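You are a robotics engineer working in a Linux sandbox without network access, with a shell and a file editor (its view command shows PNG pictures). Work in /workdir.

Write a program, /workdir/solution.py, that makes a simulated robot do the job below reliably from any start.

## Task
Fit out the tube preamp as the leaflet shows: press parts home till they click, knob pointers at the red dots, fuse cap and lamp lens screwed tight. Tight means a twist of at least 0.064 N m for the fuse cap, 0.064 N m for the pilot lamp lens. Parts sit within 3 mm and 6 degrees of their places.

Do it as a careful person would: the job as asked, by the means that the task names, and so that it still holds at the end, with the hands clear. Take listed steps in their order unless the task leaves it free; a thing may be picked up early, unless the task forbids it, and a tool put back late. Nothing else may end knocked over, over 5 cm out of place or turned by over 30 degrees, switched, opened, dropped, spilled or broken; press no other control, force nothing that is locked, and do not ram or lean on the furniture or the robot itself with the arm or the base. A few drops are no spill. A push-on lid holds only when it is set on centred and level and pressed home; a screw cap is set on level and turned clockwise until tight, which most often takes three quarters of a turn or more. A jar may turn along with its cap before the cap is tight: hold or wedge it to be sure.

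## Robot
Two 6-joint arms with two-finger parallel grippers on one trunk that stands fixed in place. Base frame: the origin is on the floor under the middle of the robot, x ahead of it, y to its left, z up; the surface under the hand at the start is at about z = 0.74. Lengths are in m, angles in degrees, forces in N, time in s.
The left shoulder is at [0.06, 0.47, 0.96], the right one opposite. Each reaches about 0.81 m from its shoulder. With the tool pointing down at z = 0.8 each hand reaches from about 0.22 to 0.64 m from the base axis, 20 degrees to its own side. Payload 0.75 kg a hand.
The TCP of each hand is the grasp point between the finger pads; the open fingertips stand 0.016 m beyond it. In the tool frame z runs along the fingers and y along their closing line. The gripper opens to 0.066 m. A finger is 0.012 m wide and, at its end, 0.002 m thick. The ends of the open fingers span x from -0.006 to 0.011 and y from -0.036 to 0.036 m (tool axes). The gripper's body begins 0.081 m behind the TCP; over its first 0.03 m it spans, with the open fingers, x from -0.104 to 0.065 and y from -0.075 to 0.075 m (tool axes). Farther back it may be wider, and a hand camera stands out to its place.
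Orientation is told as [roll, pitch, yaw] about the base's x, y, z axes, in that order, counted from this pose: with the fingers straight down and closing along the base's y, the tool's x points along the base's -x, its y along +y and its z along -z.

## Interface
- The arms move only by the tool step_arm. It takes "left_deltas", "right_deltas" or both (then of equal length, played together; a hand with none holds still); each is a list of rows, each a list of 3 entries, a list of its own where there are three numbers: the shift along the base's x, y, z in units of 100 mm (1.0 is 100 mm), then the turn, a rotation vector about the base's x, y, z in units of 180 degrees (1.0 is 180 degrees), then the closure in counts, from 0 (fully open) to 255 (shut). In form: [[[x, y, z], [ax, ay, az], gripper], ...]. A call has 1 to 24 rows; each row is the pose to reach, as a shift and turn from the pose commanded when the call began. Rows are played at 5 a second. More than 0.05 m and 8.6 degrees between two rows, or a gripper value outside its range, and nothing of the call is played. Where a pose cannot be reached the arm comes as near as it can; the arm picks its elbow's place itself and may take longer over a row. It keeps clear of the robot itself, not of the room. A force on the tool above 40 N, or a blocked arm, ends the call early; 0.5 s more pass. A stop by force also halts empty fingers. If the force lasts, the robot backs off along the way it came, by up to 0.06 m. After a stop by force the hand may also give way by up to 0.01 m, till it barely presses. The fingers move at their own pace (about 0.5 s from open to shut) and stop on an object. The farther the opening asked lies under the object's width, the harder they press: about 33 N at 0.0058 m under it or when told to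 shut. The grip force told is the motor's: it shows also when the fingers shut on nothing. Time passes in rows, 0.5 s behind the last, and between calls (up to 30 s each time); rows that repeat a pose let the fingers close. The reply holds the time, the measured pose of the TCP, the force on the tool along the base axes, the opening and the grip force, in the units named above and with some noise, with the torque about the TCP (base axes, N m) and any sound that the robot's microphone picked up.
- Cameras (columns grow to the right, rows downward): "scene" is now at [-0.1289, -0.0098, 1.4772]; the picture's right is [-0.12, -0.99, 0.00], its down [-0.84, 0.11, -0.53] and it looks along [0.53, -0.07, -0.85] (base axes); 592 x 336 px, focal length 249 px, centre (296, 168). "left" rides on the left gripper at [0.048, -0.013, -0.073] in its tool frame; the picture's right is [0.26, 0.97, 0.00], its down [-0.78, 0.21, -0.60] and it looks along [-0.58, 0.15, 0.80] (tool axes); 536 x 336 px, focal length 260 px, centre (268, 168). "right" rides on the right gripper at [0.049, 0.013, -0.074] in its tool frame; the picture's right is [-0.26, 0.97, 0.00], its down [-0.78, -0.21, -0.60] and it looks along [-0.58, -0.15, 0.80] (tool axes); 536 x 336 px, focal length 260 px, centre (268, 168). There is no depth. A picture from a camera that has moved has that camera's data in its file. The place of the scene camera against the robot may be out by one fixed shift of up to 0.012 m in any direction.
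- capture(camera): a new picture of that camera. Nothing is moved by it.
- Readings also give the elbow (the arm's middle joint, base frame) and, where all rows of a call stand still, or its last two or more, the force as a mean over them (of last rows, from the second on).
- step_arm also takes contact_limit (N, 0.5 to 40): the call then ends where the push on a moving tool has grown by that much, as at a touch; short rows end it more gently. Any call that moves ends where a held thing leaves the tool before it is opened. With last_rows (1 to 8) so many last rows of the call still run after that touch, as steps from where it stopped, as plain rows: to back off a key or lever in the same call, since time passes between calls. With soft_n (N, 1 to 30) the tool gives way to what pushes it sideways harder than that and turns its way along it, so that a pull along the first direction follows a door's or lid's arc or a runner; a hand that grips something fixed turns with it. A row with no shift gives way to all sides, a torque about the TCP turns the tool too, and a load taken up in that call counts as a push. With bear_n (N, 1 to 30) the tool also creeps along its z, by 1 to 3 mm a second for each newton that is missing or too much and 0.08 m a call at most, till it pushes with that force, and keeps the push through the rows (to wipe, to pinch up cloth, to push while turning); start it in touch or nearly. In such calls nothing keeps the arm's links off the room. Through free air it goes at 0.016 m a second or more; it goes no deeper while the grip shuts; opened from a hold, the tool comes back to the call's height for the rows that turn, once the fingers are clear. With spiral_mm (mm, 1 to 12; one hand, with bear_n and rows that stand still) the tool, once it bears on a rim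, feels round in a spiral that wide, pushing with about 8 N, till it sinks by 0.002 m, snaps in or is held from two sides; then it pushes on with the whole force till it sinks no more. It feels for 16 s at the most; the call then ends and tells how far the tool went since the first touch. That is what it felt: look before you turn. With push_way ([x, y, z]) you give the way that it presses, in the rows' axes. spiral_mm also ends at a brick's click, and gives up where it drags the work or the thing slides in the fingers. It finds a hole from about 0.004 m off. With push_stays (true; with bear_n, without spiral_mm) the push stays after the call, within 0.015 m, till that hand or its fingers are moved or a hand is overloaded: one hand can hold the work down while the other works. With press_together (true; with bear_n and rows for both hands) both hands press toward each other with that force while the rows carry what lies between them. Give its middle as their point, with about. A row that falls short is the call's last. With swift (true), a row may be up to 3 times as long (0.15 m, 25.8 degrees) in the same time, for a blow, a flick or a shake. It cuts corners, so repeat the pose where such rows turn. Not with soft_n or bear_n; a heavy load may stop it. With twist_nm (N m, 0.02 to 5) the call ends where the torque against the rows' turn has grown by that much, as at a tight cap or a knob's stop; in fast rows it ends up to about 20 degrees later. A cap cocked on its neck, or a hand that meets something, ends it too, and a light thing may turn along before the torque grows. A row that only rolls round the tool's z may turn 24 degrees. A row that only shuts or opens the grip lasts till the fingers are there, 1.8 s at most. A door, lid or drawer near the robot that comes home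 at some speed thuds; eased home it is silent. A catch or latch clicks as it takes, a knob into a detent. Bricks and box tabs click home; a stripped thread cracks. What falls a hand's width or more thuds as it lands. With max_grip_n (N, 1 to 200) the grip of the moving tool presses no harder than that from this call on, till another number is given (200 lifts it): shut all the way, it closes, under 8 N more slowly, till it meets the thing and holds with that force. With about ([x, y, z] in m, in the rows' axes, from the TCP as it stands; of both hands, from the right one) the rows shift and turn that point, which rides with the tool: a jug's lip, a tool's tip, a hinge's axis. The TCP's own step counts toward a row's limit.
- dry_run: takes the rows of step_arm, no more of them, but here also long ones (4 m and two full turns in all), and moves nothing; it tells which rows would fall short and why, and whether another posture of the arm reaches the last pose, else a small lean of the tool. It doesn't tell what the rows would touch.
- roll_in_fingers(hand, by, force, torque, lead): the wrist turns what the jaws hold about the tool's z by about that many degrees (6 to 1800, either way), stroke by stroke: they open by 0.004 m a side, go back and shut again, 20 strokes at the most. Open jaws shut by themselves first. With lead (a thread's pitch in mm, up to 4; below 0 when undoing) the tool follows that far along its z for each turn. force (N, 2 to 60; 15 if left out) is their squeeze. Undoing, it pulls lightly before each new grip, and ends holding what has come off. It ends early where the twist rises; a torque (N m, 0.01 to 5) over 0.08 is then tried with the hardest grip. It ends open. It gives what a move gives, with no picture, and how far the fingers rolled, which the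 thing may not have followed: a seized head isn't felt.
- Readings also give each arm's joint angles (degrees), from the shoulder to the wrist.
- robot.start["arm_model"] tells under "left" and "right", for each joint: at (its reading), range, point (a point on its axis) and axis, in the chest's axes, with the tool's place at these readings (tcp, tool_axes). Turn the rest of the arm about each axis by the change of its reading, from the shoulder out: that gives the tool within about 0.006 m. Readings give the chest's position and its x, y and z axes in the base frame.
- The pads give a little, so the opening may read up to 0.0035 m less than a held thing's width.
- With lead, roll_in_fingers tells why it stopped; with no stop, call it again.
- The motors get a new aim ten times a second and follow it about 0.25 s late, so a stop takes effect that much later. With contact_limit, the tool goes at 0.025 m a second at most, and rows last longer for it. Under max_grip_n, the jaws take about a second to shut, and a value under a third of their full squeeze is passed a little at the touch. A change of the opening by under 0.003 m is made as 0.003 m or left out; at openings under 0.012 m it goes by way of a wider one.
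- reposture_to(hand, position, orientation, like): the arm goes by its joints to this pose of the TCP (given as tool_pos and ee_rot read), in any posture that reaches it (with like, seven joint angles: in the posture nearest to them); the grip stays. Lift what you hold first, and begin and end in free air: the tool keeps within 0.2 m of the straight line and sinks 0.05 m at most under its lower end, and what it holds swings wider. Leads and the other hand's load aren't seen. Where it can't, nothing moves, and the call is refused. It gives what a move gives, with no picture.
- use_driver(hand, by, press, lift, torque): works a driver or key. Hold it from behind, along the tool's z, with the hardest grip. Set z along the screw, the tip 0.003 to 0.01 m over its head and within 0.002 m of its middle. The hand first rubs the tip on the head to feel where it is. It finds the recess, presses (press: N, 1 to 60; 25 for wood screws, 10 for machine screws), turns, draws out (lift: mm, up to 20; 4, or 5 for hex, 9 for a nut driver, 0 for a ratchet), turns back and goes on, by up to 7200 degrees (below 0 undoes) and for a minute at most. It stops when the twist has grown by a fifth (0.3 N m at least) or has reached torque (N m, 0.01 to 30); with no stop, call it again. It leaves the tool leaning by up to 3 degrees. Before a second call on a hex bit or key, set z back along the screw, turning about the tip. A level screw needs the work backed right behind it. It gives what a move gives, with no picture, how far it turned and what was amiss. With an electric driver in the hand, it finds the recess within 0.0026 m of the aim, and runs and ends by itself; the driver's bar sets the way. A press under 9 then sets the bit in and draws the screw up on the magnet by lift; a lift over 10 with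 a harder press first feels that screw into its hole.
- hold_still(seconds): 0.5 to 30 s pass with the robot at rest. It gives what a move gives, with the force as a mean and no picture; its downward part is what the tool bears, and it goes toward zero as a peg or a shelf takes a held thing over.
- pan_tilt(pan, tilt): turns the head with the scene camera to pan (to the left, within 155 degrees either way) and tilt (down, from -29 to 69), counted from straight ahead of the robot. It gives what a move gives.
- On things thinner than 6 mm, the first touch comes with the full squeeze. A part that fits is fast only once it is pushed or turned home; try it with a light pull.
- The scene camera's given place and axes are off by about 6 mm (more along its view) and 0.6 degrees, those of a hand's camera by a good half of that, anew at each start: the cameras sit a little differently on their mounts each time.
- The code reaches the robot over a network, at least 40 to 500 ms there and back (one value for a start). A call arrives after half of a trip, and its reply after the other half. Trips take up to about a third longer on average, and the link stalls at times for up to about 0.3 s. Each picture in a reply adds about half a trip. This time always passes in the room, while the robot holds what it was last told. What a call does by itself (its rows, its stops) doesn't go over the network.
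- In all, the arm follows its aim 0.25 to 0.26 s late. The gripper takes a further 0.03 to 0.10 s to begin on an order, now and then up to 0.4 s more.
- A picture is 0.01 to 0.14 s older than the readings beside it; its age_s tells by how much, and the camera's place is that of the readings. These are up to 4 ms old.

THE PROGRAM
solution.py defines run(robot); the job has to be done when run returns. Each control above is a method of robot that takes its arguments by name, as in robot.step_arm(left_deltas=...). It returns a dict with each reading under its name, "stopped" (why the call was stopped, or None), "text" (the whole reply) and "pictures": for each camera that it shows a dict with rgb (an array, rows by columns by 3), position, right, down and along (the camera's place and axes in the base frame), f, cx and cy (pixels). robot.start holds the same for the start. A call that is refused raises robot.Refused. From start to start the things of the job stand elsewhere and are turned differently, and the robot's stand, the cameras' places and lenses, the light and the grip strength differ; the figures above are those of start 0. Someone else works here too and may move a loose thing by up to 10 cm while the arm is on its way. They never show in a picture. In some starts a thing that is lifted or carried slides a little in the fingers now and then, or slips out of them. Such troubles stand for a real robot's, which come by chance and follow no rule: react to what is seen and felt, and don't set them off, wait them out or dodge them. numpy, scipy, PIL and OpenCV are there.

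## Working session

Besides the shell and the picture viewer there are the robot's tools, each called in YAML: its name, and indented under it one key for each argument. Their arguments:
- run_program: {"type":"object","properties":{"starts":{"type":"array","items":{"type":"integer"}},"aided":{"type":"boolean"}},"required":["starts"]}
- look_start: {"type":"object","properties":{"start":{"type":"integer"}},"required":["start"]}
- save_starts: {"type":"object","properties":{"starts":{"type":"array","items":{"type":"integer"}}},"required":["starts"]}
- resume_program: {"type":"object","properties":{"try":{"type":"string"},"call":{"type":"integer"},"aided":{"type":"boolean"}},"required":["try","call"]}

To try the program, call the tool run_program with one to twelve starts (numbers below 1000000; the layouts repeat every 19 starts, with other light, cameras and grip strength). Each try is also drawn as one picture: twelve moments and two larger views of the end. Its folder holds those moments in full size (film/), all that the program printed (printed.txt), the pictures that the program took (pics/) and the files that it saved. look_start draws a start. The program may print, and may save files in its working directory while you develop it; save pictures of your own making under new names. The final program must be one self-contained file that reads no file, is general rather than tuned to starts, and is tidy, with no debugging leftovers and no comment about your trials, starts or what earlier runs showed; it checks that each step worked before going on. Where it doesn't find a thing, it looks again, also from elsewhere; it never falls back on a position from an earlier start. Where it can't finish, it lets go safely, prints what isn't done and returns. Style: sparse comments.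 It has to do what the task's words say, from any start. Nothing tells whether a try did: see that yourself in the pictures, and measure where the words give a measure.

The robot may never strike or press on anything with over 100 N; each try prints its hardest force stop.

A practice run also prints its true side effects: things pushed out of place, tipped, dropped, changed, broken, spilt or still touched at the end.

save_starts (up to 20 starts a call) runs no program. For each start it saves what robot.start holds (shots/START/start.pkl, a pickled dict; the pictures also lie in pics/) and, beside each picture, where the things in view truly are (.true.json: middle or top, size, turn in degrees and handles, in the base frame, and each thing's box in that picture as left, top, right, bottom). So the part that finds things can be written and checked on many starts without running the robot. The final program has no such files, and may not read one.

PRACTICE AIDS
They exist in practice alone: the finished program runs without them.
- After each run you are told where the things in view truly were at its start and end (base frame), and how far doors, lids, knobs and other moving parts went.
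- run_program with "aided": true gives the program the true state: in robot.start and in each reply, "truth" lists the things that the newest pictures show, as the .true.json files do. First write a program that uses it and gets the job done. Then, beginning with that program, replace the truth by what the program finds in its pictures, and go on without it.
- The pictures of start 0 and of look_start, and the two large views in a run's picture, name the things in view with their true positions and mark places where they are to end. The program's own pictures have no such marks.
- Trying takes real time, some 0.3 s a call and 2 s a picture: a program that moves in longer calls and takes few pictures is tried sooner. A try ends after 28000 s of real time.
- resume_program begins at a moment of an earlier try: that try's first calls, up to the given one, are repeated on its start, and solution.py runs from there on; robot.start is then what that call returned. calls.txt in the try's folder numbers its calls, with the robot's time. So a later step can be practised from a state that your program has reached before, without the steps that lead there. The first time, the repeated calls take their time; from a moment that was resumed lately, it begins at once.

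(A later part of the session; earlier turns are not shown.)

```bash
cd /workdir; sed -n 420,940p solution.py
```

```text
    profile = shot.sample(uv[:, :, None] + steps[:, None] * normal[:, :, None], shot.blurred(0.5)).mean(1)
    slope, steps = norm(profile[:, 4:] - profile[:, :-4]), steps[2:-2]
    peak = (slope[:, 1:-1] >= slope[:, :-2]) & (slope[:, 1:-1] > slope[:, 2:])
    merit = peak * slope[:, 1:-1] / (slope[:, 1:-1] + 30) * np.exp(-(steps[1:-1] / reach) ** 2)
    best = merit.argmax(1) + 1
    a, b, c = (slope[np.arange(len(best)), best + k] for k in (-1, 0, 1))
    shift = np.clip(0.5 * (a - c) / np.minimum(a - 2 * b + c, -1e-6), -1, 1)
    return steps[best] + 0.25 * shift, b * (merit.max(1) > 0) * shot.shows(uv).all(1)


class Kind:
    """A kind of part, with its sizes in mm.

    Tints are (z, r, red, green, blue, gloss) on the side of the viewer; a glossy one takes on the table's colour.
    """

    def __init__(self, name, count, radius, height, grip, width, walls, rims, tints, cup=([], [])):
        self.name, self.count, self.tints = name, count, np.array(tints, float)
        self.radius, self.height, self.grip, self.width = MM * np.array([radius, height, grip, width])
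        self.bare, self.shape = Shape(walls, rims), Shape(walls + cup[0], rims + cup[1])


TRANSFORMER = Kind('input transformer', 2, 18, 59, 31, 35, [(13, 17.6, 54, 17.6)],
                   [(59.2, 11.1, 'nf'), (8.4, 16.6, 'n')],
                   [(25, 17, 37, 49, 74, 0), (45, 17, 39, 55, 88, 0), (59, 5, 200, 194, 188, 0),
                    (58.5, 14.5, 57, 81, 135, 0)])
RECTIFIER = Kind('rectifier', 1, 16, 82, 44, 28.5,
                 [(8, 15.5, 26, 15.5), (30, 14.6, 66, 14.6), (70, 14.1, 75, 13.1), (75, 12.4, 80, 8.1)],
                 [(7.9, 15.5, 'n'), (28, 16, 'n'), (70.3, 14.8, 'n')],
                 [(15, 14, 44, 23, 12, 0), (22, 14, 49, 26, 14, 0), (40, 12, 73, 66, 60, 0), (55, 12, 53, 47, 42, 0)])
TUBE = Kind('small tube', 4, 10.5, 58, 27, 19.5,
            [(12, 10.3, 43, 10.3), (17, 7, 38, 7.5), (45, 10.6, 49, 9.1), (54, 1.7, 58, 1.2)],
            [(44.9, 10.3, 'n'), (50.1, 9.1, 'n'), (9.2, 10.4, 'n')],
            [(22, 7, 85, 72, 58, 0), (32, 7, 66, 55, 44, 0), (48, 8, 92, 76, 60, 0)])
SHIELD = Kind('tube shield', 4, 13, 63, 36, 24, [(14, 12.6, 60, 12.6)],
              [(63.1, 11.2, 'nf'), (63, 5.2, 'nf'), (60.6, 12.7, 'n'), (0, 13.2, 'n')],
              [(20, 12, 76, 80, 85, 1), (45, 12, 79, 80, 83, 1), (63, 8, 190, 185, 186, 0.3), (63, 1, 15, 14, 14, 0)])
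FUSE = Kind('fuse', 1, 3.2, 32, 25, 5.3, [(11, 3.1, 32, 3.1)], [(31.9, 3, 'nf'), (25.7, 3, 'n')],
            [(17, 3, 142, 133, 123, 0), (22, 3, 156, 146, 138, 0), (5, 9, 24, 27, 30, 0.2)],
            cup=([(1, 9, 9, 9.2)], [(10, 9.2, 'nf'), (0, 8.8, 'n')]))
CAP = Kind('fuse cap', 1, 10.5, 24, 15, 19.7, [(1, 10.3, 22, 10.3)], [(23.7, 9.9, 'nf'), (0.5, 10, 'n')],
           [(5, 10, 17, 20, 23, 0.3), (16, 10, 20, 22, 24, 0.3), (24, 5, 58, 54, 54, 0), (24, 0, 61, 57, 57, 0)])
LENS = Kind('lamp lens', 1, 10.5, 21, 11, 19.2, [(12, 8.6, 16, 7.9), (16, 8.2, 20, 5.4)],
            [(0.3, 9.9, 'n'), (12, 9.1, 'n'), (17.4, 7.6, 'f')],
            [(5, 10, 47, 54, 61, 0.9), (14, 8, 164, 95, 42, 0.2), (18, 5, 211, 130, 48, 0.3)])
GAIN = Kind('gain knob', 2, 16, 19, 15, 26.4, [(4, 14.3, 18, 13.5)], [(18.8, 13.5, 'nf'), (0.4, 15.7, 'n')],
            [(6, 14, 12, 12, 14, 0.3), (13, 14, 14, 14, 16, 0.4), (18.8, 9, 45, 42, 42, 0)])
LEVEL = Kind('level knob', 2, 14, 19, 15, 24, [(4, 11.7, 18, 11.6)], [(19.1, 11.7, 'nf'), (0.1, 13.8, 'n')],
             [(6, 12, 97, 24, 22, 0.4), (13, 12, 96, 25, 23, 0.45), (19, 7, 188, 64, 58, 0)])
KINDS = [TRANSFORMER, RECTIFIER, TUBE, SHIELD, FUSE, CAP, LENS, GAIN, LEVEL]


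def tint_scores(shot, kind, poses):
    """How well the picture's colours agree with the kind's (summed over tints), and how many are in view."""
    axis, way = poses[:, None, :3, 2], shot.camera[:3, 3] - poses[:, None, :3, 3]
    out = unit(way - axis * (way * axis).sum(2, keepdims=True))
    uv = shot.project(poses[:, None, :3, 3] + MM * (kind.tints[:, :1] * axis + kind.tints[:, 1:2] * out))
    tints = kind.tints[:, 2:5] + (poses[:, None, 2:3, 3] < TABLE + 6 * MM) * kind.tints[:, 5:] * [64, 28, 0]
    ratio = np.log((shot.sample(uv, shot.blurred(1.0), cv2.INTER_LINEAR) + 15) / (tints + 15))
    brighter = ratio.mean(2)
    unlike = (brighter / 0.4) ** 2 + ((ratio - brighter[..., None]) ** 2).sum(2) / 0.13 ** 2
    seen = shot.shows(uv)
    return (seen / (1 + unlike)).sum(1), seen.sum(1)


def likeness(shots, kind, poses, blur=None):
    """From 0 to 1, how much each pose looks like the kind: by colour and, with a blur, by outline too."""
    total, seen = np.sum([tint_scores(shot, kind, poses) for shot in shots], 0)
    colour = total / (seen + 0.3 * len(kind.tints))
    if blur is None:
        return colour
    total, seen = np.sum([outline_scores(shot, kind.shape, poses, blur) for shot in shots], 0)
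    return np.sqrt(colour * np.maximum(total, 0) / (seen + 5))


def shifted(T, shifts):
    poses = np.tile(T, (len(shifts), 1, 1))
    poses[:, :3, 3] += shifts
    return poses


def grid(half, step):
    """Level shifts within a square."""
    x, y = np.meshgrid(*[np.arange(-half, half + step / 2, step)] * 2)
    return np.c_[x.ravel(), y.ravel(), np.zeros(x.size)]


def fit_outline(shots, shape, T, doubt, reaches):
    """The shift from the pose T that lays the shape along the edges, and the share of its lines that agree."""
    shift, share = np.zeros(3), 0.0
    for reach in reaches:
        seen = []
        for shot in shots:
            own, uv, normal = (a[0] for a in shape.drawn(shot, shifted(T, [shift])))
            offset, contrast = nearest_edges(shot, uv, normal, reach)
            pixel = norm(T[:3, 3] + shift - shot.camera[:3, 3]) / shot.focal
            shown = shot.shows(uv).all(1)
            seen.append((shot, apply(T, own[shown]), (uv + offset[:, None, None] * normal)[shown], normal[shown],
                         (contrast / (contrast + 15))[shown], np.hypot(0.35, 0.25 * MM / pixel)))

        def errors(v):
            return np.concatenate([((shot.project(X + v) - uv) * normal).sum(2).mean(1) / scatter
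                                   for shot, X, uv, normal, _, scatter in seen])

        weight = np.concatenate([entry[4] for entry in seen])
        shift, _ = adjust(lambda v: errors(v) * weight, [doubt] * 3, shift, rounds=3)
        share = ((np.abs(errors(shift)) < 1.5) & (weight > 0.3)).sum() / (len(weight) + 3)
    return shift, share


def search(shots, kind, poses, most):
    """The likeliest distinct places of a kind among the poses, as (likeness, pose)."""
    poses = poses[np.argsort(-likeness(shots, kind, poses))[:400 * most]]
    scores, found = likeness(shots, kind, poses, 2.0), []
    while len(found) < most and scores.max() > 0.2:
        rough = poses[scores.argmax()]
        scores[norm(poses[:, :3, 3] - rough[:3, 3]) < kind.radius + 8 * MM] = 0
        nearby = shifted(rough, grid(4 * MM, MM))
        finer = likeness(shots, kind, nearby, 1.2)
        found.append((finer.max(), nearby[finer.argmax()]))
    return sorted(found, key=lambda entry: -entry[0])


def with_pointer(shot, kind, T):
    """The pose of a knob, turned about its axis so that x runs along the white pointer, if that shows."""
    if kind not in (GAIN, LEVEL):
        return T
    angles, offsets = np.radians(np.arange(0, 360, 2.0)), MM * np.arange(-4, 4.01, 0.25)
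    radii = np.linspace(2.5 * MM, kind.radius - 5.5 * MM, 7)

    def strip(angle):
        spots = np.exp(1j * angle)[..., None, None] * (radii[:, None] + 1j * offsets)
        uv = shot.project(apply(T, np.stack([spots.real, spots.imag, 0 * spots.real + kind.height], -1)))
        white = np.log(shot.sample(uv, shot.blurred(0.5))[..., 1] + 20)
        return white[..., 8:-8] - np.maximum(white[..., :-16], white[..., 16:])

    ridges = np.sort(strip(angles), 1)[:, :5].mean(1)
    angle = angles[ridges.max(1).argmax()]
    if ridges.max() < 0.12:
        return T
    for _ in range(3):
        ridge = strip(angle)
        weight = np.maximum(ridge - 0.4 * ridge.max(1, keepdims=True), 0) + 1e-6
        middles = weight @ offsets[8:-8] / weight.sum(1)
        angle = angle + np.polyfit(radii, middles, 1, w=np.sqrt(weight.sum(1)))[0]
    return T @ pose(rot(UP * angle))


class Imprint:
    """How a part looks from near by, fixed to its surface so that it can be found again in the fingers."""
    COARSE, FINE = 2.5, 0.8

    def __init__(self, shot, kind, T):
        points, normals = kind.bare.skin()
        uv = shot.project(apply(T, points))
        facing = ((apply(inv(T), shot.camera[:3, 3]) - points) * normals).sum(1) > 0
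        points, uv = (a[facing & shot.shows(uv)] for a in (points, uv))
        self.kind, self.spots = kind, {}
        for blur, cell in ((self.COARSE, 4), (self.FINE, 2)):
            spread = np.unique(np.round(uv / cell) @ [1, 1000], return_index=True)[1]
            grain = shot.sample(uv[spread], shot.grain(blur), cv2.INTER_LINEAR)
            best = np.argsort(-norm(grain))[:len(spread) // 2 + 50]
            self.spots[blur] = points[spread[best]], grain[best]

    def scores(self, shot, poses, blur):
        (points, then), scores = self.spots[blur], []
        for T in np.array_split(poses, len(poses) // 200 + 1):
            uv = shot.project(points @ T[:, :3, :3].transpose(0, 2, 1) + T[:, None, :3, 3])
            now, seen = shot.sample(uv, shot.grain(blur), cv2.INTER_LINEAR), shot.shows(uv)
            both, old, new = ((seen * (a * b).sum(-1)).sum(1) for a, b in ((now, then), (then, then), (now, now)))
            scores.append(both / np.sqrt(old * new + 1e-3))
        return np.concatenate(scores)

    def track(self, shot, pad, held, touched):
        """Pose of the part against the pads. It may have slid along its axis or, after a touch, pivoted."""
        firm, margin = (1.5, 0.03) if touched else (3, 0.08)
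        sight = unit(apply(inv(pad), shot.camera[:3, 3]) * [1, 0, 1])
        ways = np.array([np.r_[np.cross([0, 1, 0], sight) * MM, 0, 0, 0], np.r_[sight * 3 * MM, 0, 0, 0],
                         [0, 0, 0, 0, 3 * DEG, 0], [0, 0.7 * MM, 0, 0, 0, 0], [0, 0, 0, DEG, 0, 0]])

        def merit(steps, blur):
            V = steps @ ways
            cost = np.c_[V[:, :3] @ held[:3, :3] * [14 * firm, 14 * firm, 8], V[:, 3:] * [0.7, 0.25, 0] * firm]
            poses = pad @ screws(V) @ held
            total, seen = outline_scores(shot, self.kind.bare, poses, 0.6 + 0.5 * blur)
            return self.scores(shot, poses, blur) + (self.kind is not FUSE) * total / (seen + 2) - norm(cost)

        steps = np.mgrid[-14:15, -4:5, -7:8, 0:1, 0:1].reshape(5, -1).T
        best = steps[merit(steps, self.COARSE).argmax()]
        around = np.r_[np.mgrid[-1:2, -1:2, -1:2, 0:1, 0:1].reshape(5, -1).T, np.eye(5)[3:], -np.eye(5)[3:]]
        for size in np.repeat([0.6, 0.3, 0.15, 0.08], 4):
            merits = merit(best + size * around, self.FINE)
            best = best + size * around[merits.argmax()]
        unmoved = merit(np.zeros((1, 5)), self.FINE)[0]
        return screw(best @ ways) @ held if merits.max() > unmoved + margin else held


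# ---------------------------------------------------------------- arms

OPEN = 0.066
SHOULDER, ELBOW = np.arange(6) == 1, np.arange(6) == 2
PLAY = np.radians([0.14, 0.8, 0.34, 0.08, 0.13, 0.10])     # half the friction band of each joint
SAG = np.radians([0, -1.2, -0.32, 0, -0.14, 0])            # the middle of that band
SAG_RANGE = np.radians([0.15, 0.35, 0.45, 0.35, 0.35, 0.35])
STIFFNESS = np.array([135.0, 230.0, 230.0, 30.0, 80.0, 16.0])
# Three cross-sections of a finger from its pad's middle line, a little on the large side.
FINGER = MM * np.array([[(6.5, 0, 17.5), (6.5, 3, 17.5), (-6.5, 3, 17.5), (-6.5, 0, 17.5)],
                        [(14, 0, -20), (15, 19, -20), (-15, 19, -20), (-14, 0, -20)],
                        [(21, 0, -42), (28, 42, -42), (-26, 35, -50), (-22, 0, -50)]])
FINGER_EDGES = MM * np.array([((-3, 0, 16.5), (3, 0, 16.5)), ((-20.4, 3.9, -30), (-5.55, 0, 14)),
                              ((5.5, 2.15, 14), (10.85, 11.1, -10))])
# Gripper body, camera and motor as boxes in the tool frame.
BODY = MM * np.array([((-32, -78, -110), (32, 78, -58)), ((32, -35, -95), (70, 35, -60)),
                      ((-104, -25, -145), (-32, 25, -95))])
PAD = MM * np.array([0, 0, 8])


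def hand_points(opening):
    """Points on the outside of the hand, in the tool frame."""
    loops = np.concatenate([np.linspace(a, b, 6) for a, b in zip(FINGER, FINGER[1:])])
    finger = np.concatenate([loops + t * (np.roll(loops, 1, 1) - loops) for t in (0, 0.33, 0.67)]).reshape(-1, 3)
    points = [(finger + [0, opening / 2, 0]) * [1, side, 1] for side in (-1, 1)]
    for low, high in BODY:
        box = np.stack(np.meshgrid(*[np.linspace(a, b, int((b - a) / 0.014) + 2) for a, b in zip(low, high)]), -1)
        points += [face.reshape(-1, 3) for face in (box[0], box[-1], box[:, 0], box[:, -1], box[:, :, -1])]
    return np.concatenate(points)


class Arm:
    """One arm. Poses are in the chassis frame, and the joints' friction is led by the command."""

    def __init__(self, robot, side, chassis):
        self.robot, self.side, self.chassis = robot, side, chassis
        self.sign = 1 if side == 'left' else -1
        self.chain = Chain(robot.start, side)
        self.offsets, self.drag = np.zeros(6), np.zeros(6)
        self.trim = SAG
        self.opening, self.fixes, self.heard, self.astray = OPEN, [], '', False
        self.note(robot.start)
        self.aim = self.q
        self.told_mount = inv(self.chain.forward(self.q)) @ camera_pose(robot.start['pictures'][side])
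        self.mount = self.given_mount = self.told_mount
        self.jaw, self.looks = np.eye(4), 1

    def note(self, reply):
        def reading(name):
            return np.array(reply[f'{self.side}_{name}'])

        axes = Rotation.from_euler('xyz', reading('ee_rot'), degrees=True).as_matrix() @ TOOL_DOWN
        joints = np.radians(reading('joint angles'))[Chain.JOINTS]
        finer = self.chain.inverse(pose(axes, reading('tool_pos')), joints, limited=False)
        self.q = joints if finer is None else finer
        self.width, self.torque = float(reading('width')), reading('torque')
        self.stopped = bool(reply.get('stopped')) or 'out of reach' in reply['text']
        self.heard += str(reply.get('heard', ''))

    def at(self, q):
        return inv(self.chassis) @ self.chain.forward(q + self.offsets) @ self.jaw

    @property
    def tool(self):
        return self.at(self.q)

    def heading(self, point):
        """Direction from the shoulder to a point, in degrees."""
        way = point[:2] - apply(inv(self.chassis), self.chain.points[0])[:2]
        return np.arctan2(way[1], way[0]) / DEG

    def distance(self, point):
        return norm(apply(self.chassis, point) - self.chain.points[0])

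    def solve(self, goal, near=None):
        if near is None:
            heading = self.heading(goal[:3, 3])
            twist = rotvec(leaning(heading, 0).T @ goal[:3, :3])[2] / DEG
            near = np.radians([-self.sign * heading, 20, 80, 0, 60, -self.sign * twist])
        q = self.chain.inverse(self.chassis @ goal @ inv(self.jaw), near + self.offsets)
        return None if q is None else q - self.offsets

    def reaches(self, goal, spare=8):
        q = self.solve(goal)
        return q is not None and q[2] > self.chain.limits[2, 0] + spare * DEG

    def at_ease(self, goal, spare):
        """Whether the arm reaches a pose with its wrist well bent, so that no joint has to spin round."""
        if not self.reaches(goal, spare):
            return False
        roll, bend = self.solve(goal)[3:5] / DEG
        return abs(roll) < 55 and bend > 15

    def send(self, aims, then=None, **options):
        """Plays joint aims as rows. With then, three more rows bring the fingers to that opening."""
        steps = [(aim, self.opening) for aim in aims]
        if then is not None:
            self.opening = min(then, OPEN)
            steps += [(aims[-1] if aims else self.aim, self.opening)] * 3
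        for first in range(0, len(steps), 24):
            origin, rows = self.chain.forward(self.aim), []
            for aim, opening in steps[first:first + 24]:
                T = self.chain.forward(aim)
                rows.append([((T - origin)[:3, 3] * 10).tolist(), (rotvec(T @ inv(origin)) / np.pi).tolist(),
                             round(255 * (1 - opening / OPEN))])
            self.note(self.robot.step_arm(**{self.side + '_deltas': rows}, **options))
            self.aim = self.q if self.stopped else aim
            self.astray |= self.stopped or 'bear_n' in options
            if self.stopped:
                return False
        return True

    def bridge(self, aims):
        """The aims, with as many between them as the limits on a row ask for."""
        rows = [self.aim]
        for aim in aims:
            for parts in count(1):
                between = np.linspace(rows[-1], aim, parts + 1)
                poses = [self.chain.forward(q) for q in between]
                if all(norm((B - A)[:3, 3]) < 0.047 and norm(rotvec(B @ inv(A))) < 8.1 * DEG
                       for A, B in zip(poses, poses[1:])):
                    break
            rows += list(between[1:])
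        return rows[1:]

    def follow(self, path, free=True, still=False):
        """Goes through the joint readings of the path. Joints that are to be still rest within their friction."""
        moving = np.logical_not(still)
        aims, q, turned_at, rest = [], self.q, self.q, self.q + self.trim
        for target in path:
            drag = moving * np.where(np.abs(target - q) > 0.02 * DEG, np.sign(target - q), self.drag)
            turned_at, self.drag, q = np.where(drag == self.drag, turned_at, q), drag, target
            aims.append(np.where(moving, target + self.trim + PLAY * self.drag, rest))
        done = self.send(self.bridge(aims))
        if done and free:
            short = q - self.q
            telling = moving & (((self.q - turned_at) * self.drag > 0.1 * DEG) | (short * self.drag > 0))
            self.trim = SAG + np.clip(self.trim - SAG + 0.2 * short * telling, -SAG_RANGE, SAG_RANGE)
        return done

    def must_solve(self, goal, near=None):
        q = self.solve(goal, near)
        if q is None:
            raise Mishap(f'a place is out of reach for the {self.side} arm')
        return q

    def straight(self, q, goal, stride):
        """Path along a line that slows down at its end."""
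        start, path = self.at(q), []
        length = max(norm((goal - start)[:3, 3]), 0.12 * norm(rotvec(goal @ inv(start))))
        steps = list(np.linspace(0, 1, int(length / stride) + 2)[1:-1])
        if min(length, stride) > 5 * MM:
            steps.append(1 - 0.25 / (len(steps) + 1))
        for t in steps:
            between = self.solve(blend(start, goal, t), q)
            if between is not None:
                q = between
                path.append(q)
        return path + [self.must_solve(goal, q)]

    def curve(self, q, goal):
        """Quick path by the joints that slows down at its end."""
        target = self.must_solve(goal)
        rows = max(norm((goal - self.at(q))[:3, 3]) / 0.035, np.abs(target - q).max() / (7 * DEG))
        path = list(np.linspace(q, target, int(rows) + 2))
        return path[1:-1] + [target + (path[-2] - target) * t for t in (0.4, 0.1, 0.0)]

    def line(self, goal, stride=15 * MM, free=True):
        return self.follow(self.straight(self.q, goal, stride), free)

    def swing(self, goal):
        return self.follow(self.curve(self.q, goal))

    def lifted(self, T, height):
        """The pose raised to a height, and drawn toward the shoulder as far as the reach asks for."""
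        T = raised(T, max(0.0, height - T[2, 3]))
        for _ in range(30):
            if self.reaches(T, 9):
                break
            T = pose(None, -4 * MM * leaning(self.heading(T[:3, 3]), 90)[:, 2]) @ T
        return T

    def rise(self, by):
        """Straight up into free air, where the commanded pose is made known again if a push has changed it."""
        goal = self.lifted(self.tool, self.tool[2, 3] + by)
        for _ in range(4):
            self.line(goal, 7 * MM, free=not self.astray)
            if not self.astray:
                return
            self.aim = self.q + self.trim + PLAY * self.drag
            if self.tool[2, 3] > goal[2, 3] - 8 * MM:
                break
        self.reset(self.lifted(goal, max(goal[2, 3], self.tool[2, 3]) + 5 * MM))

    def steer(self, q, goal, point):
        """Joint readings with the elbow as in q that put a point of the tool where the goal has it."""
        def misfit(v):
            T = self.at(q + v)
            return np.r_[(apply(T, point) - apply(goal, point)) / (0.1 * MM), rotvec(T @ inv(goal)) / (0.4 * DEG)]

        return q + adjust(misfit, np.where(ELBOW, 1e-5, 1), soft=1e9)[0]

    def above(self, goal, point, height):
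        """The pose from which the hand can sink onto the goal with a still elbow."""
        return self.at(self.steer(self.must_solve(goal), raised(goal, height), point))

    def sink(self, goal, point, beyond=None):
        """Brings a point of the tool straight down to its place. The elbow stays still, for it moves in jerks.

        Where a touch is expected, the hand goes on beyond that place by the shoulder alone, so that it does not skid.
        """
        def gap(q):
            return (apply(self.at(q), point) - apply(goal, point))[2]

        if norm(rotvec(self.at(self.steer(self.q, goal, point)) @ inv(goal))) > 2 * DEG:
            self.line(self.above(goal, point, gap(self.q)))
        free, target = beyond is None, self.steer(self.q, goal, point)
        lift = SHOULDER * DEG / (gap(target + SHOULDER * DEG) - gap(target))
        early, end = (4 * MM, -beyond) if beyond else (0, 0)
        over = raised(self.at(target + early * lift), -early)
        heights = np.linspace(gap(self.q), end, int(abs(gap(self.q) - end) / ((7 if free else 3) * MM)) + 2)[1:]
        path = [self.steer(self.q, raised(over, height), point) if height > early else target + height * lift
                for height in heights]
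        return self.follow(path, free, ELBOW)

    def reset(self, goal):
        """Joint move of the robot's own, which also makes the commanded pose known."""
        target = self.must_solve(goal)
        self.drag, self.astray = np.sign(target - self.q), False
        self.aim = target + self.trim + PLAY * self.drag
        T = self.chain.forward(self.aim)
        angles = Rotation.from_matrix(T[:3, :3] @ TOOL_DOWN).as_euler('xyz', degrees=True)
        try:
            self.note(self.robot.reposture_to(hand=self.side, position=T[:3, 3].tolist(), orientation=angles.tolist(),
                                              like=np.degrees(np.insert(self.aim, 2, 0)).tolist()))
        except self.robot.Refused:
            self.aim = self.q + self.trim

    def let_go(self, opening):
        """Takes the push off, then opens the fingers."""
        self.drag = np.zeros(6)
        self.send(self.bridge(list(np.linspace(self.aim, self.q + self.trim, 4)[1:])), opening)

    def bear(self, force):
        """Feels for the hole under the held part and pushes it in."""
        self.send([self.aim] * 2, bear_n=force, push_way=[0, 0, -1], spiral_mm=4)

    def push(self, force, point):
        """Presses straight down at a point, by as much as the soft joints yield to that force."""
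        T, J = self.chain.forward(self.q + self.offsets, True)
        lever = apply(self.chassis, point) - T[:3, 3]
        lean = J.T @ np.r_[-force * UP, np.cross(lever, -force * UP)] / STIFFNESS
        aim = self.q + self.trim + lean + PLAY * np.sign(lean) * [0, 1, 1, 0, 1, 0]
        return self.send(self.bridge(list(np.linspace(self.aim, aim, 4)[1:]) + [aim]))

    def look(self):
        reply = self.robot.capture(camera=self.side)
        self.heard += str(reply.get('heard', ''))
        picture, self.looks = reply['pictures'][self.side], self.looks + 1
        told = camera_pose(picture)
        self.told_mount = blend(self.told_mount, inv(self.chain.forward(self.q)) @ told, 1 / self.looks)
        finer = self.chain.inverse(told @ inv(self.told_mount), self.q, limited=False)
        self.q = self.q if finer is None else finer
        shot = Shot(picture, self.tool @ self.mount)
        for side in (-1, 1) if self.width > 15 * MM else ():
            corners = (FINGER.reshape(-1, 3) + [0, self.width / 2, 0]) * [1, side, 1]
            outline = cv2.convexHull(np.int32(shot.project(corners, self.mount)))
            cv2.fillConvexPoly(shot.free, outline, 0.0)
        return shot

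    def find_fingers(self, shots):
        """Moves the tool frame to the middle of the fingertips, as the camera shows them."""
        shot = shots[0]
        shot.rgb, shot.blurs, shot.camera = np.max([s.rgb for s in shots], 0), {}, self.mount
        shot.free = np.ones_like(shot.free)
        t = (np.arange(16).reshape(4, 4, 1) + 0.5) / 16
        runs = [((a + t * (b - a) + [0, OPEN / 2, 0]) * [1, side, 1], (0 * t + b - a) * [side, 1, side])
                for side in (-1, 1) for a, b in FINGER_EDGES]
        points, tangents = map(np.concatenate, zip(*runs))

        def drawn(shift):
            uv = shot.project(points + shift)
            return uv, unit(shot.project(points + shift + 0.01 * tangents) - uv)[..., ::-1] * [1, -1]

        usual = np.array([2.6 * MM, 0, 0])
        shifts = usual + MM * np.mgrid[-6:6.1:1.5, -6:6.1:1.5, -9:9.1:1.5].reshape(3, -1).T
        uv, normal = drawn(shifts[:, None, None])
        light = np.log(shot.blurred(1.5).max(2) + 20)
        contrast = (shot.sample(uv + 3 * normal, light) - shot.sample(uv - 3 * normal, light)).mean(2)
        shift = shifts[np.abs(np.tanh(contrast).mean(1)).argmax()]
        for reach in (5, 3, 2):
            uv, normal = drawn(shift)
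            offset, _ = nearest_edges(shot, uv, normal, reach)
            shift = usual + adjust(lambda v: (((drawn(usual + v)[0] - uv) * normal).sum(2).mean(1) - offset) / 0.5,
                                   [3 * MM] * 3, shift - usual)[0]
        self.jaw = pose(None, shift)
        self.mount, self.given_mount = inv(self.jaw) @ self.mount, inv(self.jaw) @ self.given_mount

    def keep_fix(self, camera, information):
        """Stores where the marks show the camera to be at the present joint readings."""
        scatter = np.linalg.inv(information) + np.diag(np.repeat([0.3 * MM, 0.1 * DEG], 3) ** 2)
        self.fixes.append((self.q, camera, np.linalg.cholesky(np.linalg.inv(scatter)).T))


def calibrate(arms, rough):
    """Fits the joint offsets, the camera mounts and the chassis pose to all camera fixes."""
    prior = np.r_[[0.015, 0.015, 0.004, 0.05], ([0.06] * 6 + [0.004] * 3 + [0.008] * 3) * len(arms)]

    def adopt(v):
        chassis = pose(rot(UP * v[3]) @ rough[:3, :3], rough[:3, 3] + v[:3])
        for arm, own in zip(arms, v[4:].reshape(-1, 12)):
            arm.chassis, arm.offsets, arm.mount = chassis, own[:6], arm.given_mount @ screw(own[6:])

    def misfit(v):
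        adopt(v)
        return np.concatenate([weight @ unscrew(inv(camera) @ arm.at(q) @ arm.mount)
                               for arm in arms for q, camera, weight in arm.fixes])

    v, _ = adjust(misfit, prior, soft=1000, rounds=3)
    v, _ = adjust(misfit, prior, v, soft=4)
    return np.sqrt(np.mean(misfit(v) ** 2))


# ---------------------------------------------------------------- the work place
```

```bash
cd /workdir; sed -n 940,1290p solution.py
```

```text
# ---------------------------------------------------------------- the work place

TOP_HEIGHT = 0.802
# Views of the printed marks: fingertip place in mm, then heading, tilt and roll in degrees.
SURVEY = {
    'left': [((-40, 150, 120), 30, 40, -135), ((-60, 80, 130), -30, 40, -90), ((-140, 180, 100), -15, 0, -90),
             ((-80, 190, 80), 15, 0, -45), ((10, 0, 110), 0, 25, 135), ((-130, 15, 110), 15, 35, 0)],
    'right': [((-100, -60, 130), -30, 40, 90), ((10, -110, 160), 30, 40, 45), ((-70, -120, 100), 30, 5, 45),
              ((-130, -130, 110), 30, 40, -90), ((-80, 30, 80), -30, 40, 0), ((-140, -90, 90), -15, 0, 0)]}


class Cell:
    """Both arms, and where the chassis stands between them."""

    def __init__(self, robot):
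        self.robot = robot
        self.rough = self.sight_chassis()
        self.arms = self.left, self.right = [Arm(robot, side, self.rough) for side in ('left', 'right')]

    def sight_chassis(self):
        score, chassis = find_chassis(self.robot.start['pictures']['scene'], TOP_HEIGHT)
        for pan in (0, 25, -25):
            if score < 0.45:
                self.robot.pan_tilt(pan=pan, tilt=50)
                score, chassis = find_chassis(self.robot.capture(camera='scene')['pictures']['scene'], TOP_HEIGHT)
        if score < 0.35:
            raise Trouble('the chassis was not found')
        return chassis

    def other(self, arm):
        return self.right if arm is self.left else self.left

    def rest_pose(self, arm):
        point = apply(inv(arm.chassis), [0.38, 0.29 * arm.sign, 0.98])
        return pose(leaning(arm.heading(point), 15), point)

    def survey(self):
        """Calibrates each arm against the marks printed on the chassis."""
        for arm in self.arms:
            arm.reset(self.rest_pose(arm))
        shots = {arm: [] for arm in self.arms}
        for arm in self.arms:
            for attempt, (point, turn, tilt, roll) in enumerate(SURVEY[arm.side] * 2):
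                if attempt >= 6 and len(arm.fixes) >= 5:
                    break
                point = MM * np.array(point) + UP * 0.02 * (attempt >= 6)
                view = pose(leaning(arm.heading(point) + turn, tilt, roll), point)
                if not arm.reaches(view, 2):
                    continue
                arm.swing(view)
                shots[arm].append(arm.look())
                marks, camera, information = find_marks(shots[arm][-1])
                if len(marks) >= 10:
                    arm.keep_fix(camera, information)
                    misfit = calibrate(self.arms, self.rough)
            if len(arm.fixes) < 3 or misfit > 3:
                raise Trouble(f'the {arm.side} camera could not make out the chassis')
            arm.swing(self.rest_pose(arm))
        for arm in self.arms:
            arm.find_fingers(shots[arm])


# ---------------------------------------------------------------- what stands where

class Seat:
    """A place on the chassis, in mm.

    Heights of the part's foot: at home, led down to, caught, where it stands on the rim, and clear of everything.
    """

    def __init__(self, name, kind, x, y, heights, radius=0):
        home, self.led, self.caught, self.rim, self.entry = MM * np.array(heights)
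        self.name, self.kind, self.radius, self.pose = name, kind, radius * MM, pose(None, (x * MM, y * MM, home))

    def at(self, height):
        return raised(self.pose, height - self.pose[2, 3])


class Part:
    """A part with the pose of its foot; x is along a knob's pointer or a plug's key."""

    def __init__(self, kind, T, likeness):
        self.kind, self.pose, self.likeness, self.seated = kind, T, likeness, False


Move = namedtuple('Move', 'merit arm part grasp goal put')
VALVES = [('V4', -22), ('V3', 28), ('V2', 78), ('V1', 128)]
SEATS = ([Seat(name, kind, 62, y, (1, 0.5, 5.5, 8, 8), 15) for name, kind, y in
          (('INPUT 2', TRANSFORMER, 50), ('INPUT 1', TRANSFORMER, 115), ('RECTIFIER', RECTIFIER, -22))]
         + [Seat(name, TUBE, 2, y, (1, 0.5, 5.5, 7.6, 8), 12) for name, y in VALVES]
         + [Seat(name, SHIELD, 2, y, (0.5, 24, 43, 24, 59)) for name, y in VALVES]
         + [Seat('FUSE', FUSE, -58, -131, (0, 11, 16.5, 11, 21), 10),
            Seat('POWER', LENS, -58, -83, (2, 2, 6.6, 7.4, 15), 8),
            Seat('FUSE', CAP, -58, -131, (12.3, 12, 19, 21, 31))]
         + [Seat(name, kind, -62, y, (3, 4, 8.5, 12, 12), 4) for name, kind, y in
            zip(('GAIN 1', 'LEVEL 1', 'GAIN 2', 'LEVEL 2'), (GAIN, LEVEL, GAIN, LEVEL), SHAFTS)])
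KNOBS, SCREWED, PINNED = (GAIN, LEVEL), (CAP, LENS), (TRANSFORMER, RECTIFIER, TUBE)
KEYED = KNOBS + PINNED + (SHIELD,)
# The chassis, a little low so that fingertips may come near its top, and its mains transformer.
BLOCKS = MM * np.array([((-97, -162, -60), (97, 162, -4)), ((19, -151, 0), (101, -69, 63))])
TILTS = np.arange(0, 49, 4)
GAP, STROKE = 15 * MM, 120


def yaw_of(T):
    return np.arctan2(T[1, 0], T[0, 0]) / DEG


def tilt_of(T):
    """Angle between the z axis and the vertical, in degrees."""
    return np.arccos(min(abs(T[2, 2]), 1.0)) / DEG


def grasp_pose(kind, T, heading, tilt):
    """Tool pose that has the pads on the axis of a standing part."""
    return pose(leaning(heading, tilt), T[:3, 3] + UP * kind.grip) @ pose(None, -PAD)


def part_points(kind):
    angle, z = np.meshgrid(np.radians(np.arange(0, 360, 30)), np.linspace(0, kind.height, 5))
    return np.c_[kind.radius * np.cos(angle.ravel()), kind.radius * np.sin(angle.ravel()), z.ravel()]


def clearance(points, parts):
    """Least distance of each set of points from the chassis and the parts."""
    gaps = [np.maximum(low - points, points - high).max(-1).min(-1) for low, high in BLOCKS]
    posts = [(seat.at(0), seat.radius, seat.entry) for seat in SEATS if seat.radius]
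    low, high = points.reshape(-1, 3).min(0), points.reshape(-1, 3).max(0)
    for T, radius, height in posts + [(part.pose, part.kind.radius, part.kind.height) for part in parts]:
        if np.maximum(low - T[:3, 3], T[:3, 3] - high).max() < height + 0.04:
            own = (points - T[:3, 3]) @ T[:3, :3]
            gaps.append(np.maximum(np.hypot(own[..., 0], own[..., 1]) - radius,
                                   np.abs(own[..., 2] - height / 2) - height / 2).min(-1))
    return np.min(gaps, 0)


def merits(poses, opening, parts):
    """Room round the hand at each tool pose, in mm up to what is ample; far below zero where there is none."""
    hand = hand_points(opening)
    room = clearance(np.array([apply(T, hand) for T in poses]), parts) / MM
    return np.where(room > 1.5, np.minimum(room, 10), -1000)


def grips(arm, kind, T, parts, headings):
    """Merit of each tilt and heading for a grip on a part that stands at T."""
    room = np.array([merits([grasp_pose(kind, T, heading, tilt) for heading in headings], kind.width + GAP, parts)
                     for tilt in TILTS])
    aside = np.abs(headings - arm.heading(T[:3, 3]))
    return room - 0.04 * aside - 1000 * (aside > 85) - 0.08 * TILTS[:, None]


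def plan_move(arm, part, goal, others, setbacks, steepest=48):
    """The best way to take a standing part and put it at the goal, or None. Each setback varies the choice."""
    kind, keyed, spread = part.kind, part.kind in KEYED, np.arange(-80, 81, 10)
    takes = 10 * round(arm.heading(part.pose[:3, 3]) / 10) + spread
    puts = takes + yaw_of(goal @ inv(part.pose)) if keyed else arm.heading(goal[:3, 3]) + spread
    merit = grips(arm, kind, part.pose, others, takes)[:, :, None] + grips(arm, kind, goal, others, puts)[:, None]
    merit -= 1000 * (keyed * (1 - np.eye(len(takes))) + (TILTS > steepest)[:, None, None])
    merit += min(setbacks, 2.5) * np.random.default_rng(setbacks).random(merit.shape)

    @cache
    def reached(putting, heading, tilt):
        T = grasp_pose(kind, goal if putting else part.pose, heading, tilt)
        return arm.at_ease(T, 15) and arm.at_ease(raised(T, 0.07), 0)

    for index in np.argsort(-merit, axis=None)[:(merit > -100).sum()]:
        t, i, j = np.unravel_index(index, merit.shape)
        if reached(True, puts[j], TILTS[t]) and reached(False, takes[i], TILTS[t]):
            return Move(merit[t, i, j], arm, part, grasp_pose(kind, part.pose, takes[i], TILTS[t]),
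                        goal, grasp_pose(kind, goal, puts[j], TILTS[t]))
    return None


def stroke_pose(seat, heading, tilt):
    return grasp_pose(seat.kind, seat.at(seat.led + 3 * MM), heading, tilt)


def plan_stroke(arm, seat, others):
    """Heading and tilt at which a clockwise stroke has the most room and stays in reach."""
    plans = []
    for aside in range(-30, 31, 10):
        heading = arm.heading(seat.pose[:3, 3]) + STROKE / 2 + aside
        for tilt in TILTS[:6]:
            poses = [stroke_pose(seat, heading - turn, tilt) for turn in range(0, STROKE + 1, 15)]
            near = arm.reaches(raised(poses[0], 0.02)) and arm.reaches(poses[-1])
            merit = merits(poses, seat.kind.width + GAP, others).min() - 0.02 * abs(aside) - 0.2 * tilt
            plans.append((near, merit, heading, tilt))
    return max(plans)[2:]


# ---------------------------------------------------------------- the job

# Views of loose parts: the point looked at, from the middle of their area, and its distance in mm, then rise and turn.
STOCK_VIEWS = [((0, 0, -30), 280, 57, 0), ((10, -25, -30), 270, 54, 40), ((10, -15, -30), 270, 54, -40),
               ((120, -5, -20), 240, 48, 0)]
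AREAS = MM * np.array([(0, 270, 0), (-180, 110, 0), (-110, 380, 0)])
RELAYS = MM * np.array([(-185, y) for y in (-50, 0, -100, 50, -150)])
# Aims of the tries at a seat, away from the shoulder: this is where sight and arm are least sure.
OUTWARD = MM * np.array([-0.3, -1.3, 0.6, -0.6, -2.3, 1.4, -1.3, -0.3])
TURNING_GRIP, TIGHT = 25, 0.11     # the twist asked for, and what friction may add to its reading


class Job(Cell):
    """Fits the parts one by one, and looks at the outcome of each step."""

    def __init__(self, robot):
        super().__init__(robot)
        self.parts, self.losses, self.arm, self.setbacks = [], np.zeros((0, 3)), self.left, 0
        self.load = self.held = self.imprint = self.lost = None
        self.bias = np.eye(4)

    def others(self, part):
        return [other for other in self.parts if other is not part]

    def missing(self, kind):
        return kind.count - sum(part.kind is kind for part in self.parts)

    def nearest_arms(self, point):
        return sorted(self.arms, key=lambda arm: arm.distance(point))

    @property
    def tool(self):
        return self.bias @ self.arm.tool

    @property
    def foot(self):
        return (self.tool @ self.held)[:3, 3]

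    # ------------------------------------------------------------ moving

    def use(self, arm):
        if arm is not self.arm:
            self.travel(self.rest_pose(self.arm))
            self.arm = arm

    def travel(self, goal):
        """Up, across and down to a tool pose, just high enough to clear everything."""
        arm = self.arm
        if arm.astray:
            arm.rise(0.02)
        points = hand_points(max(arm.opening, arm.width))
        if self.load:
            points = np.r_[points, apply(self.held, part_points(self.load.kind))]
        for height in np.arange(min(arm.tool[2, 3], goal[2, 3], 0.2), 0.21, 8 * MM):
            up = arm.straight(arm.q, arm.lifted(arm.tool, height), 20 * MM)
            across = arm.curve(up[-1], arm.lifted(goal, height))
            swept = np.array([apply(arm.at(q), points) for q in np.linspace(up[-1], across[-1], 3 * len(across))])
            if min(clearance(swept, self.others(self.load)).min(), swept[..., 2].min() - RACK) > 13 * MM:
                break
        down = arm.straight(across[-1], goal, 15 * MM) if height > goal[2, 3] else []
        self.bias = np.eye(4)
        arrived = arm.follow(up + across + down)
        if self.load:
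            self.check_load()
        if not arrived or norm((arm.tool - goal)[:3, 3]) > 0.025:
            arm.astray = True
            raise Mishap('the arm met something on its way')

    def sink(self, goal, point, beyond=None):
        """Comes down onto a tool pose, with the error that the marks last showed taken off."""
        self.arm.sink(inv(self.bias) @ goal, point, beyond)

    def back_off(self, part):
        """Lifts the open fingers clear of the part between them."""
        tips = apply(self.tool, [0, 0, 0.017])[2]
        self.arm.rise(max(part.pose[2, 3] + part.kind.height + 0.016 - tips, 0.015))

    # ------------------------------------------------------------ looking

    def look(self):
        """A picture whose camera pose is corrected by the marks that it shows."""
        shot = self.arm.look()
        camera = correct_camera(shot)
        if camera is not None:
            self.bias = camera @ inv(shot.camera)
        shot.camera = self.bias @ shot.camera
        return shot

    def view(self, target, distance, rise, turn):
        arm = self.arm
        heading = arm.heading(target) + turn
        R = leaning(heading, 57 - rise)
        goal = pose(R, target - distance * leaning(heading, 90 - rise)[:, 2] - R @ arm.mount[:3, 3])
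        arm.opening = OPEN
        self.travel(arm.lifted(goal, 0))
        return self.look()

    def take_stock(self, arm, middle, hard_to_see=None):
        """Looks at the area round a point from several sides, and notes the loose parts that stand there."""
        self.use(arm)
        shots = [self.view(middle + MM * np.array(target) * [1, arm.sign, 1], distance * MM, rise, turn)
                 for target, distance, rise, turn in STOCK_VIEWS]
        self.note_stock(shots, middle + MM * np.array([30, 20 * arm.sign, 0]), hard_to_see)

    def note_stock(self, shots, middle, hard_to_see):
        self.parts = [part for part in self.parts if part.seated or norm((part.pose[:3, 3] - middle)[:2]) > 0.15
                      or likeness(shots, part.kind, shifted(part.pose, grid(3 * MM, MM)), 1.2).max() > 0.25]
        spots = middle + grid(0.18, 3 * MM)
        spots = spots[np.minimum(*[arm.distance(spots) for arm in self.arms]) < 0.79]
        inside = (np.abs(spots[:, :2]) < BLOCKS[0, 1, :2]).all(1)
        sure = [part.kind for part in self.parts if part.likeness > 0.5]
        wanted, found = {kind: kind.count - sure.count(kind) for kind in KINDS}, []
        for level in (TABLE, MAT, HOLES, PLATE):
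            free = (inside == (level == PLATE)) & (clearance(spots[:, None] + UP * (level + 0.01), self.parts) > 8 * MM)
            poses = shifted(np.eye(4), spots[free] + UP * level)
            found += [(score - 0.04 * (level != (HOLES if kind in PINNED else MAT)), kind, T)
                      for kind in KINDS if wanted[kind] and free.any()
                      for score, T in search(shots, kind, poses, wanted[kind] + 1)]
        for score, kind, T in sorted(found, key=lambda entry: -entry[0]):
            needed = (0.27 if kind is hard_to_see else 0.34) + 0.03 * sum(norm(T[:3, 3] - self.losses) < 0.012)
            if score < needed or clearance(apply(T, [UP * 0.01]), self.parts) < 0.7 * kind.radius:
                continue
            if not self.missing(kind):
                weakest = min((part for part in self.parts if part.kind is kind), key=lambda part: part.likeness)
                if score < weakest.likeness + 0.05:
                    continue
                self.parts.remove(weakest)
            for shot in shots:
                T = with_pointer(shot, kind, T)
            self.parts.append(Part(kind, T, score))

    def look_around(self):
        self.survey()
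        for arm in self.arms:
            self.take_stock(arm, AREAS[0] * [1, arm.sign, 1])

    def seek(self, kind):
        """Looks for missing parts: where one was lost, then beside the chassis, then farther off."""
        places = [(arm, area * [1, arm.sign, 1]) for area in AREAS for arm in (self.arm, self.other(self.arm))]
        if self.lost is not None:
            places.insert(0, (self.nearest_arms(self.lost)[0], self.lost * [1, 1, 0]))
        self.lost = None
        for hard_to_see, (arm, middle) in product((None, kind), places):
            self.take_stock(arm, middle, hard_to_see)
            if not self.missing(kind):
                break

    def lose(self, part, why):
        self.parts.remove(part)
        self.lost = self.foot if self.load else part.pose[:3, 3]
        self.losses = np.r_[self.losses, [self.lost]]
        self.load = None
        raise Mishap(f'a {part.kind.name} {why}')

    def locate(self, part, span, earlier=()):
        """Looks at a part from near by, within a span round where it was. Gives the picture."""
        shot, kind = self.look(), part.kind

        def refine(T):
            shift, share = fit_outline([*earlier, shot], kind.shape, T, 2 * MM, (6, 4, 3, 2))
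            T = with_pointer(shot, kind, pose(None, shift) @ T)
```

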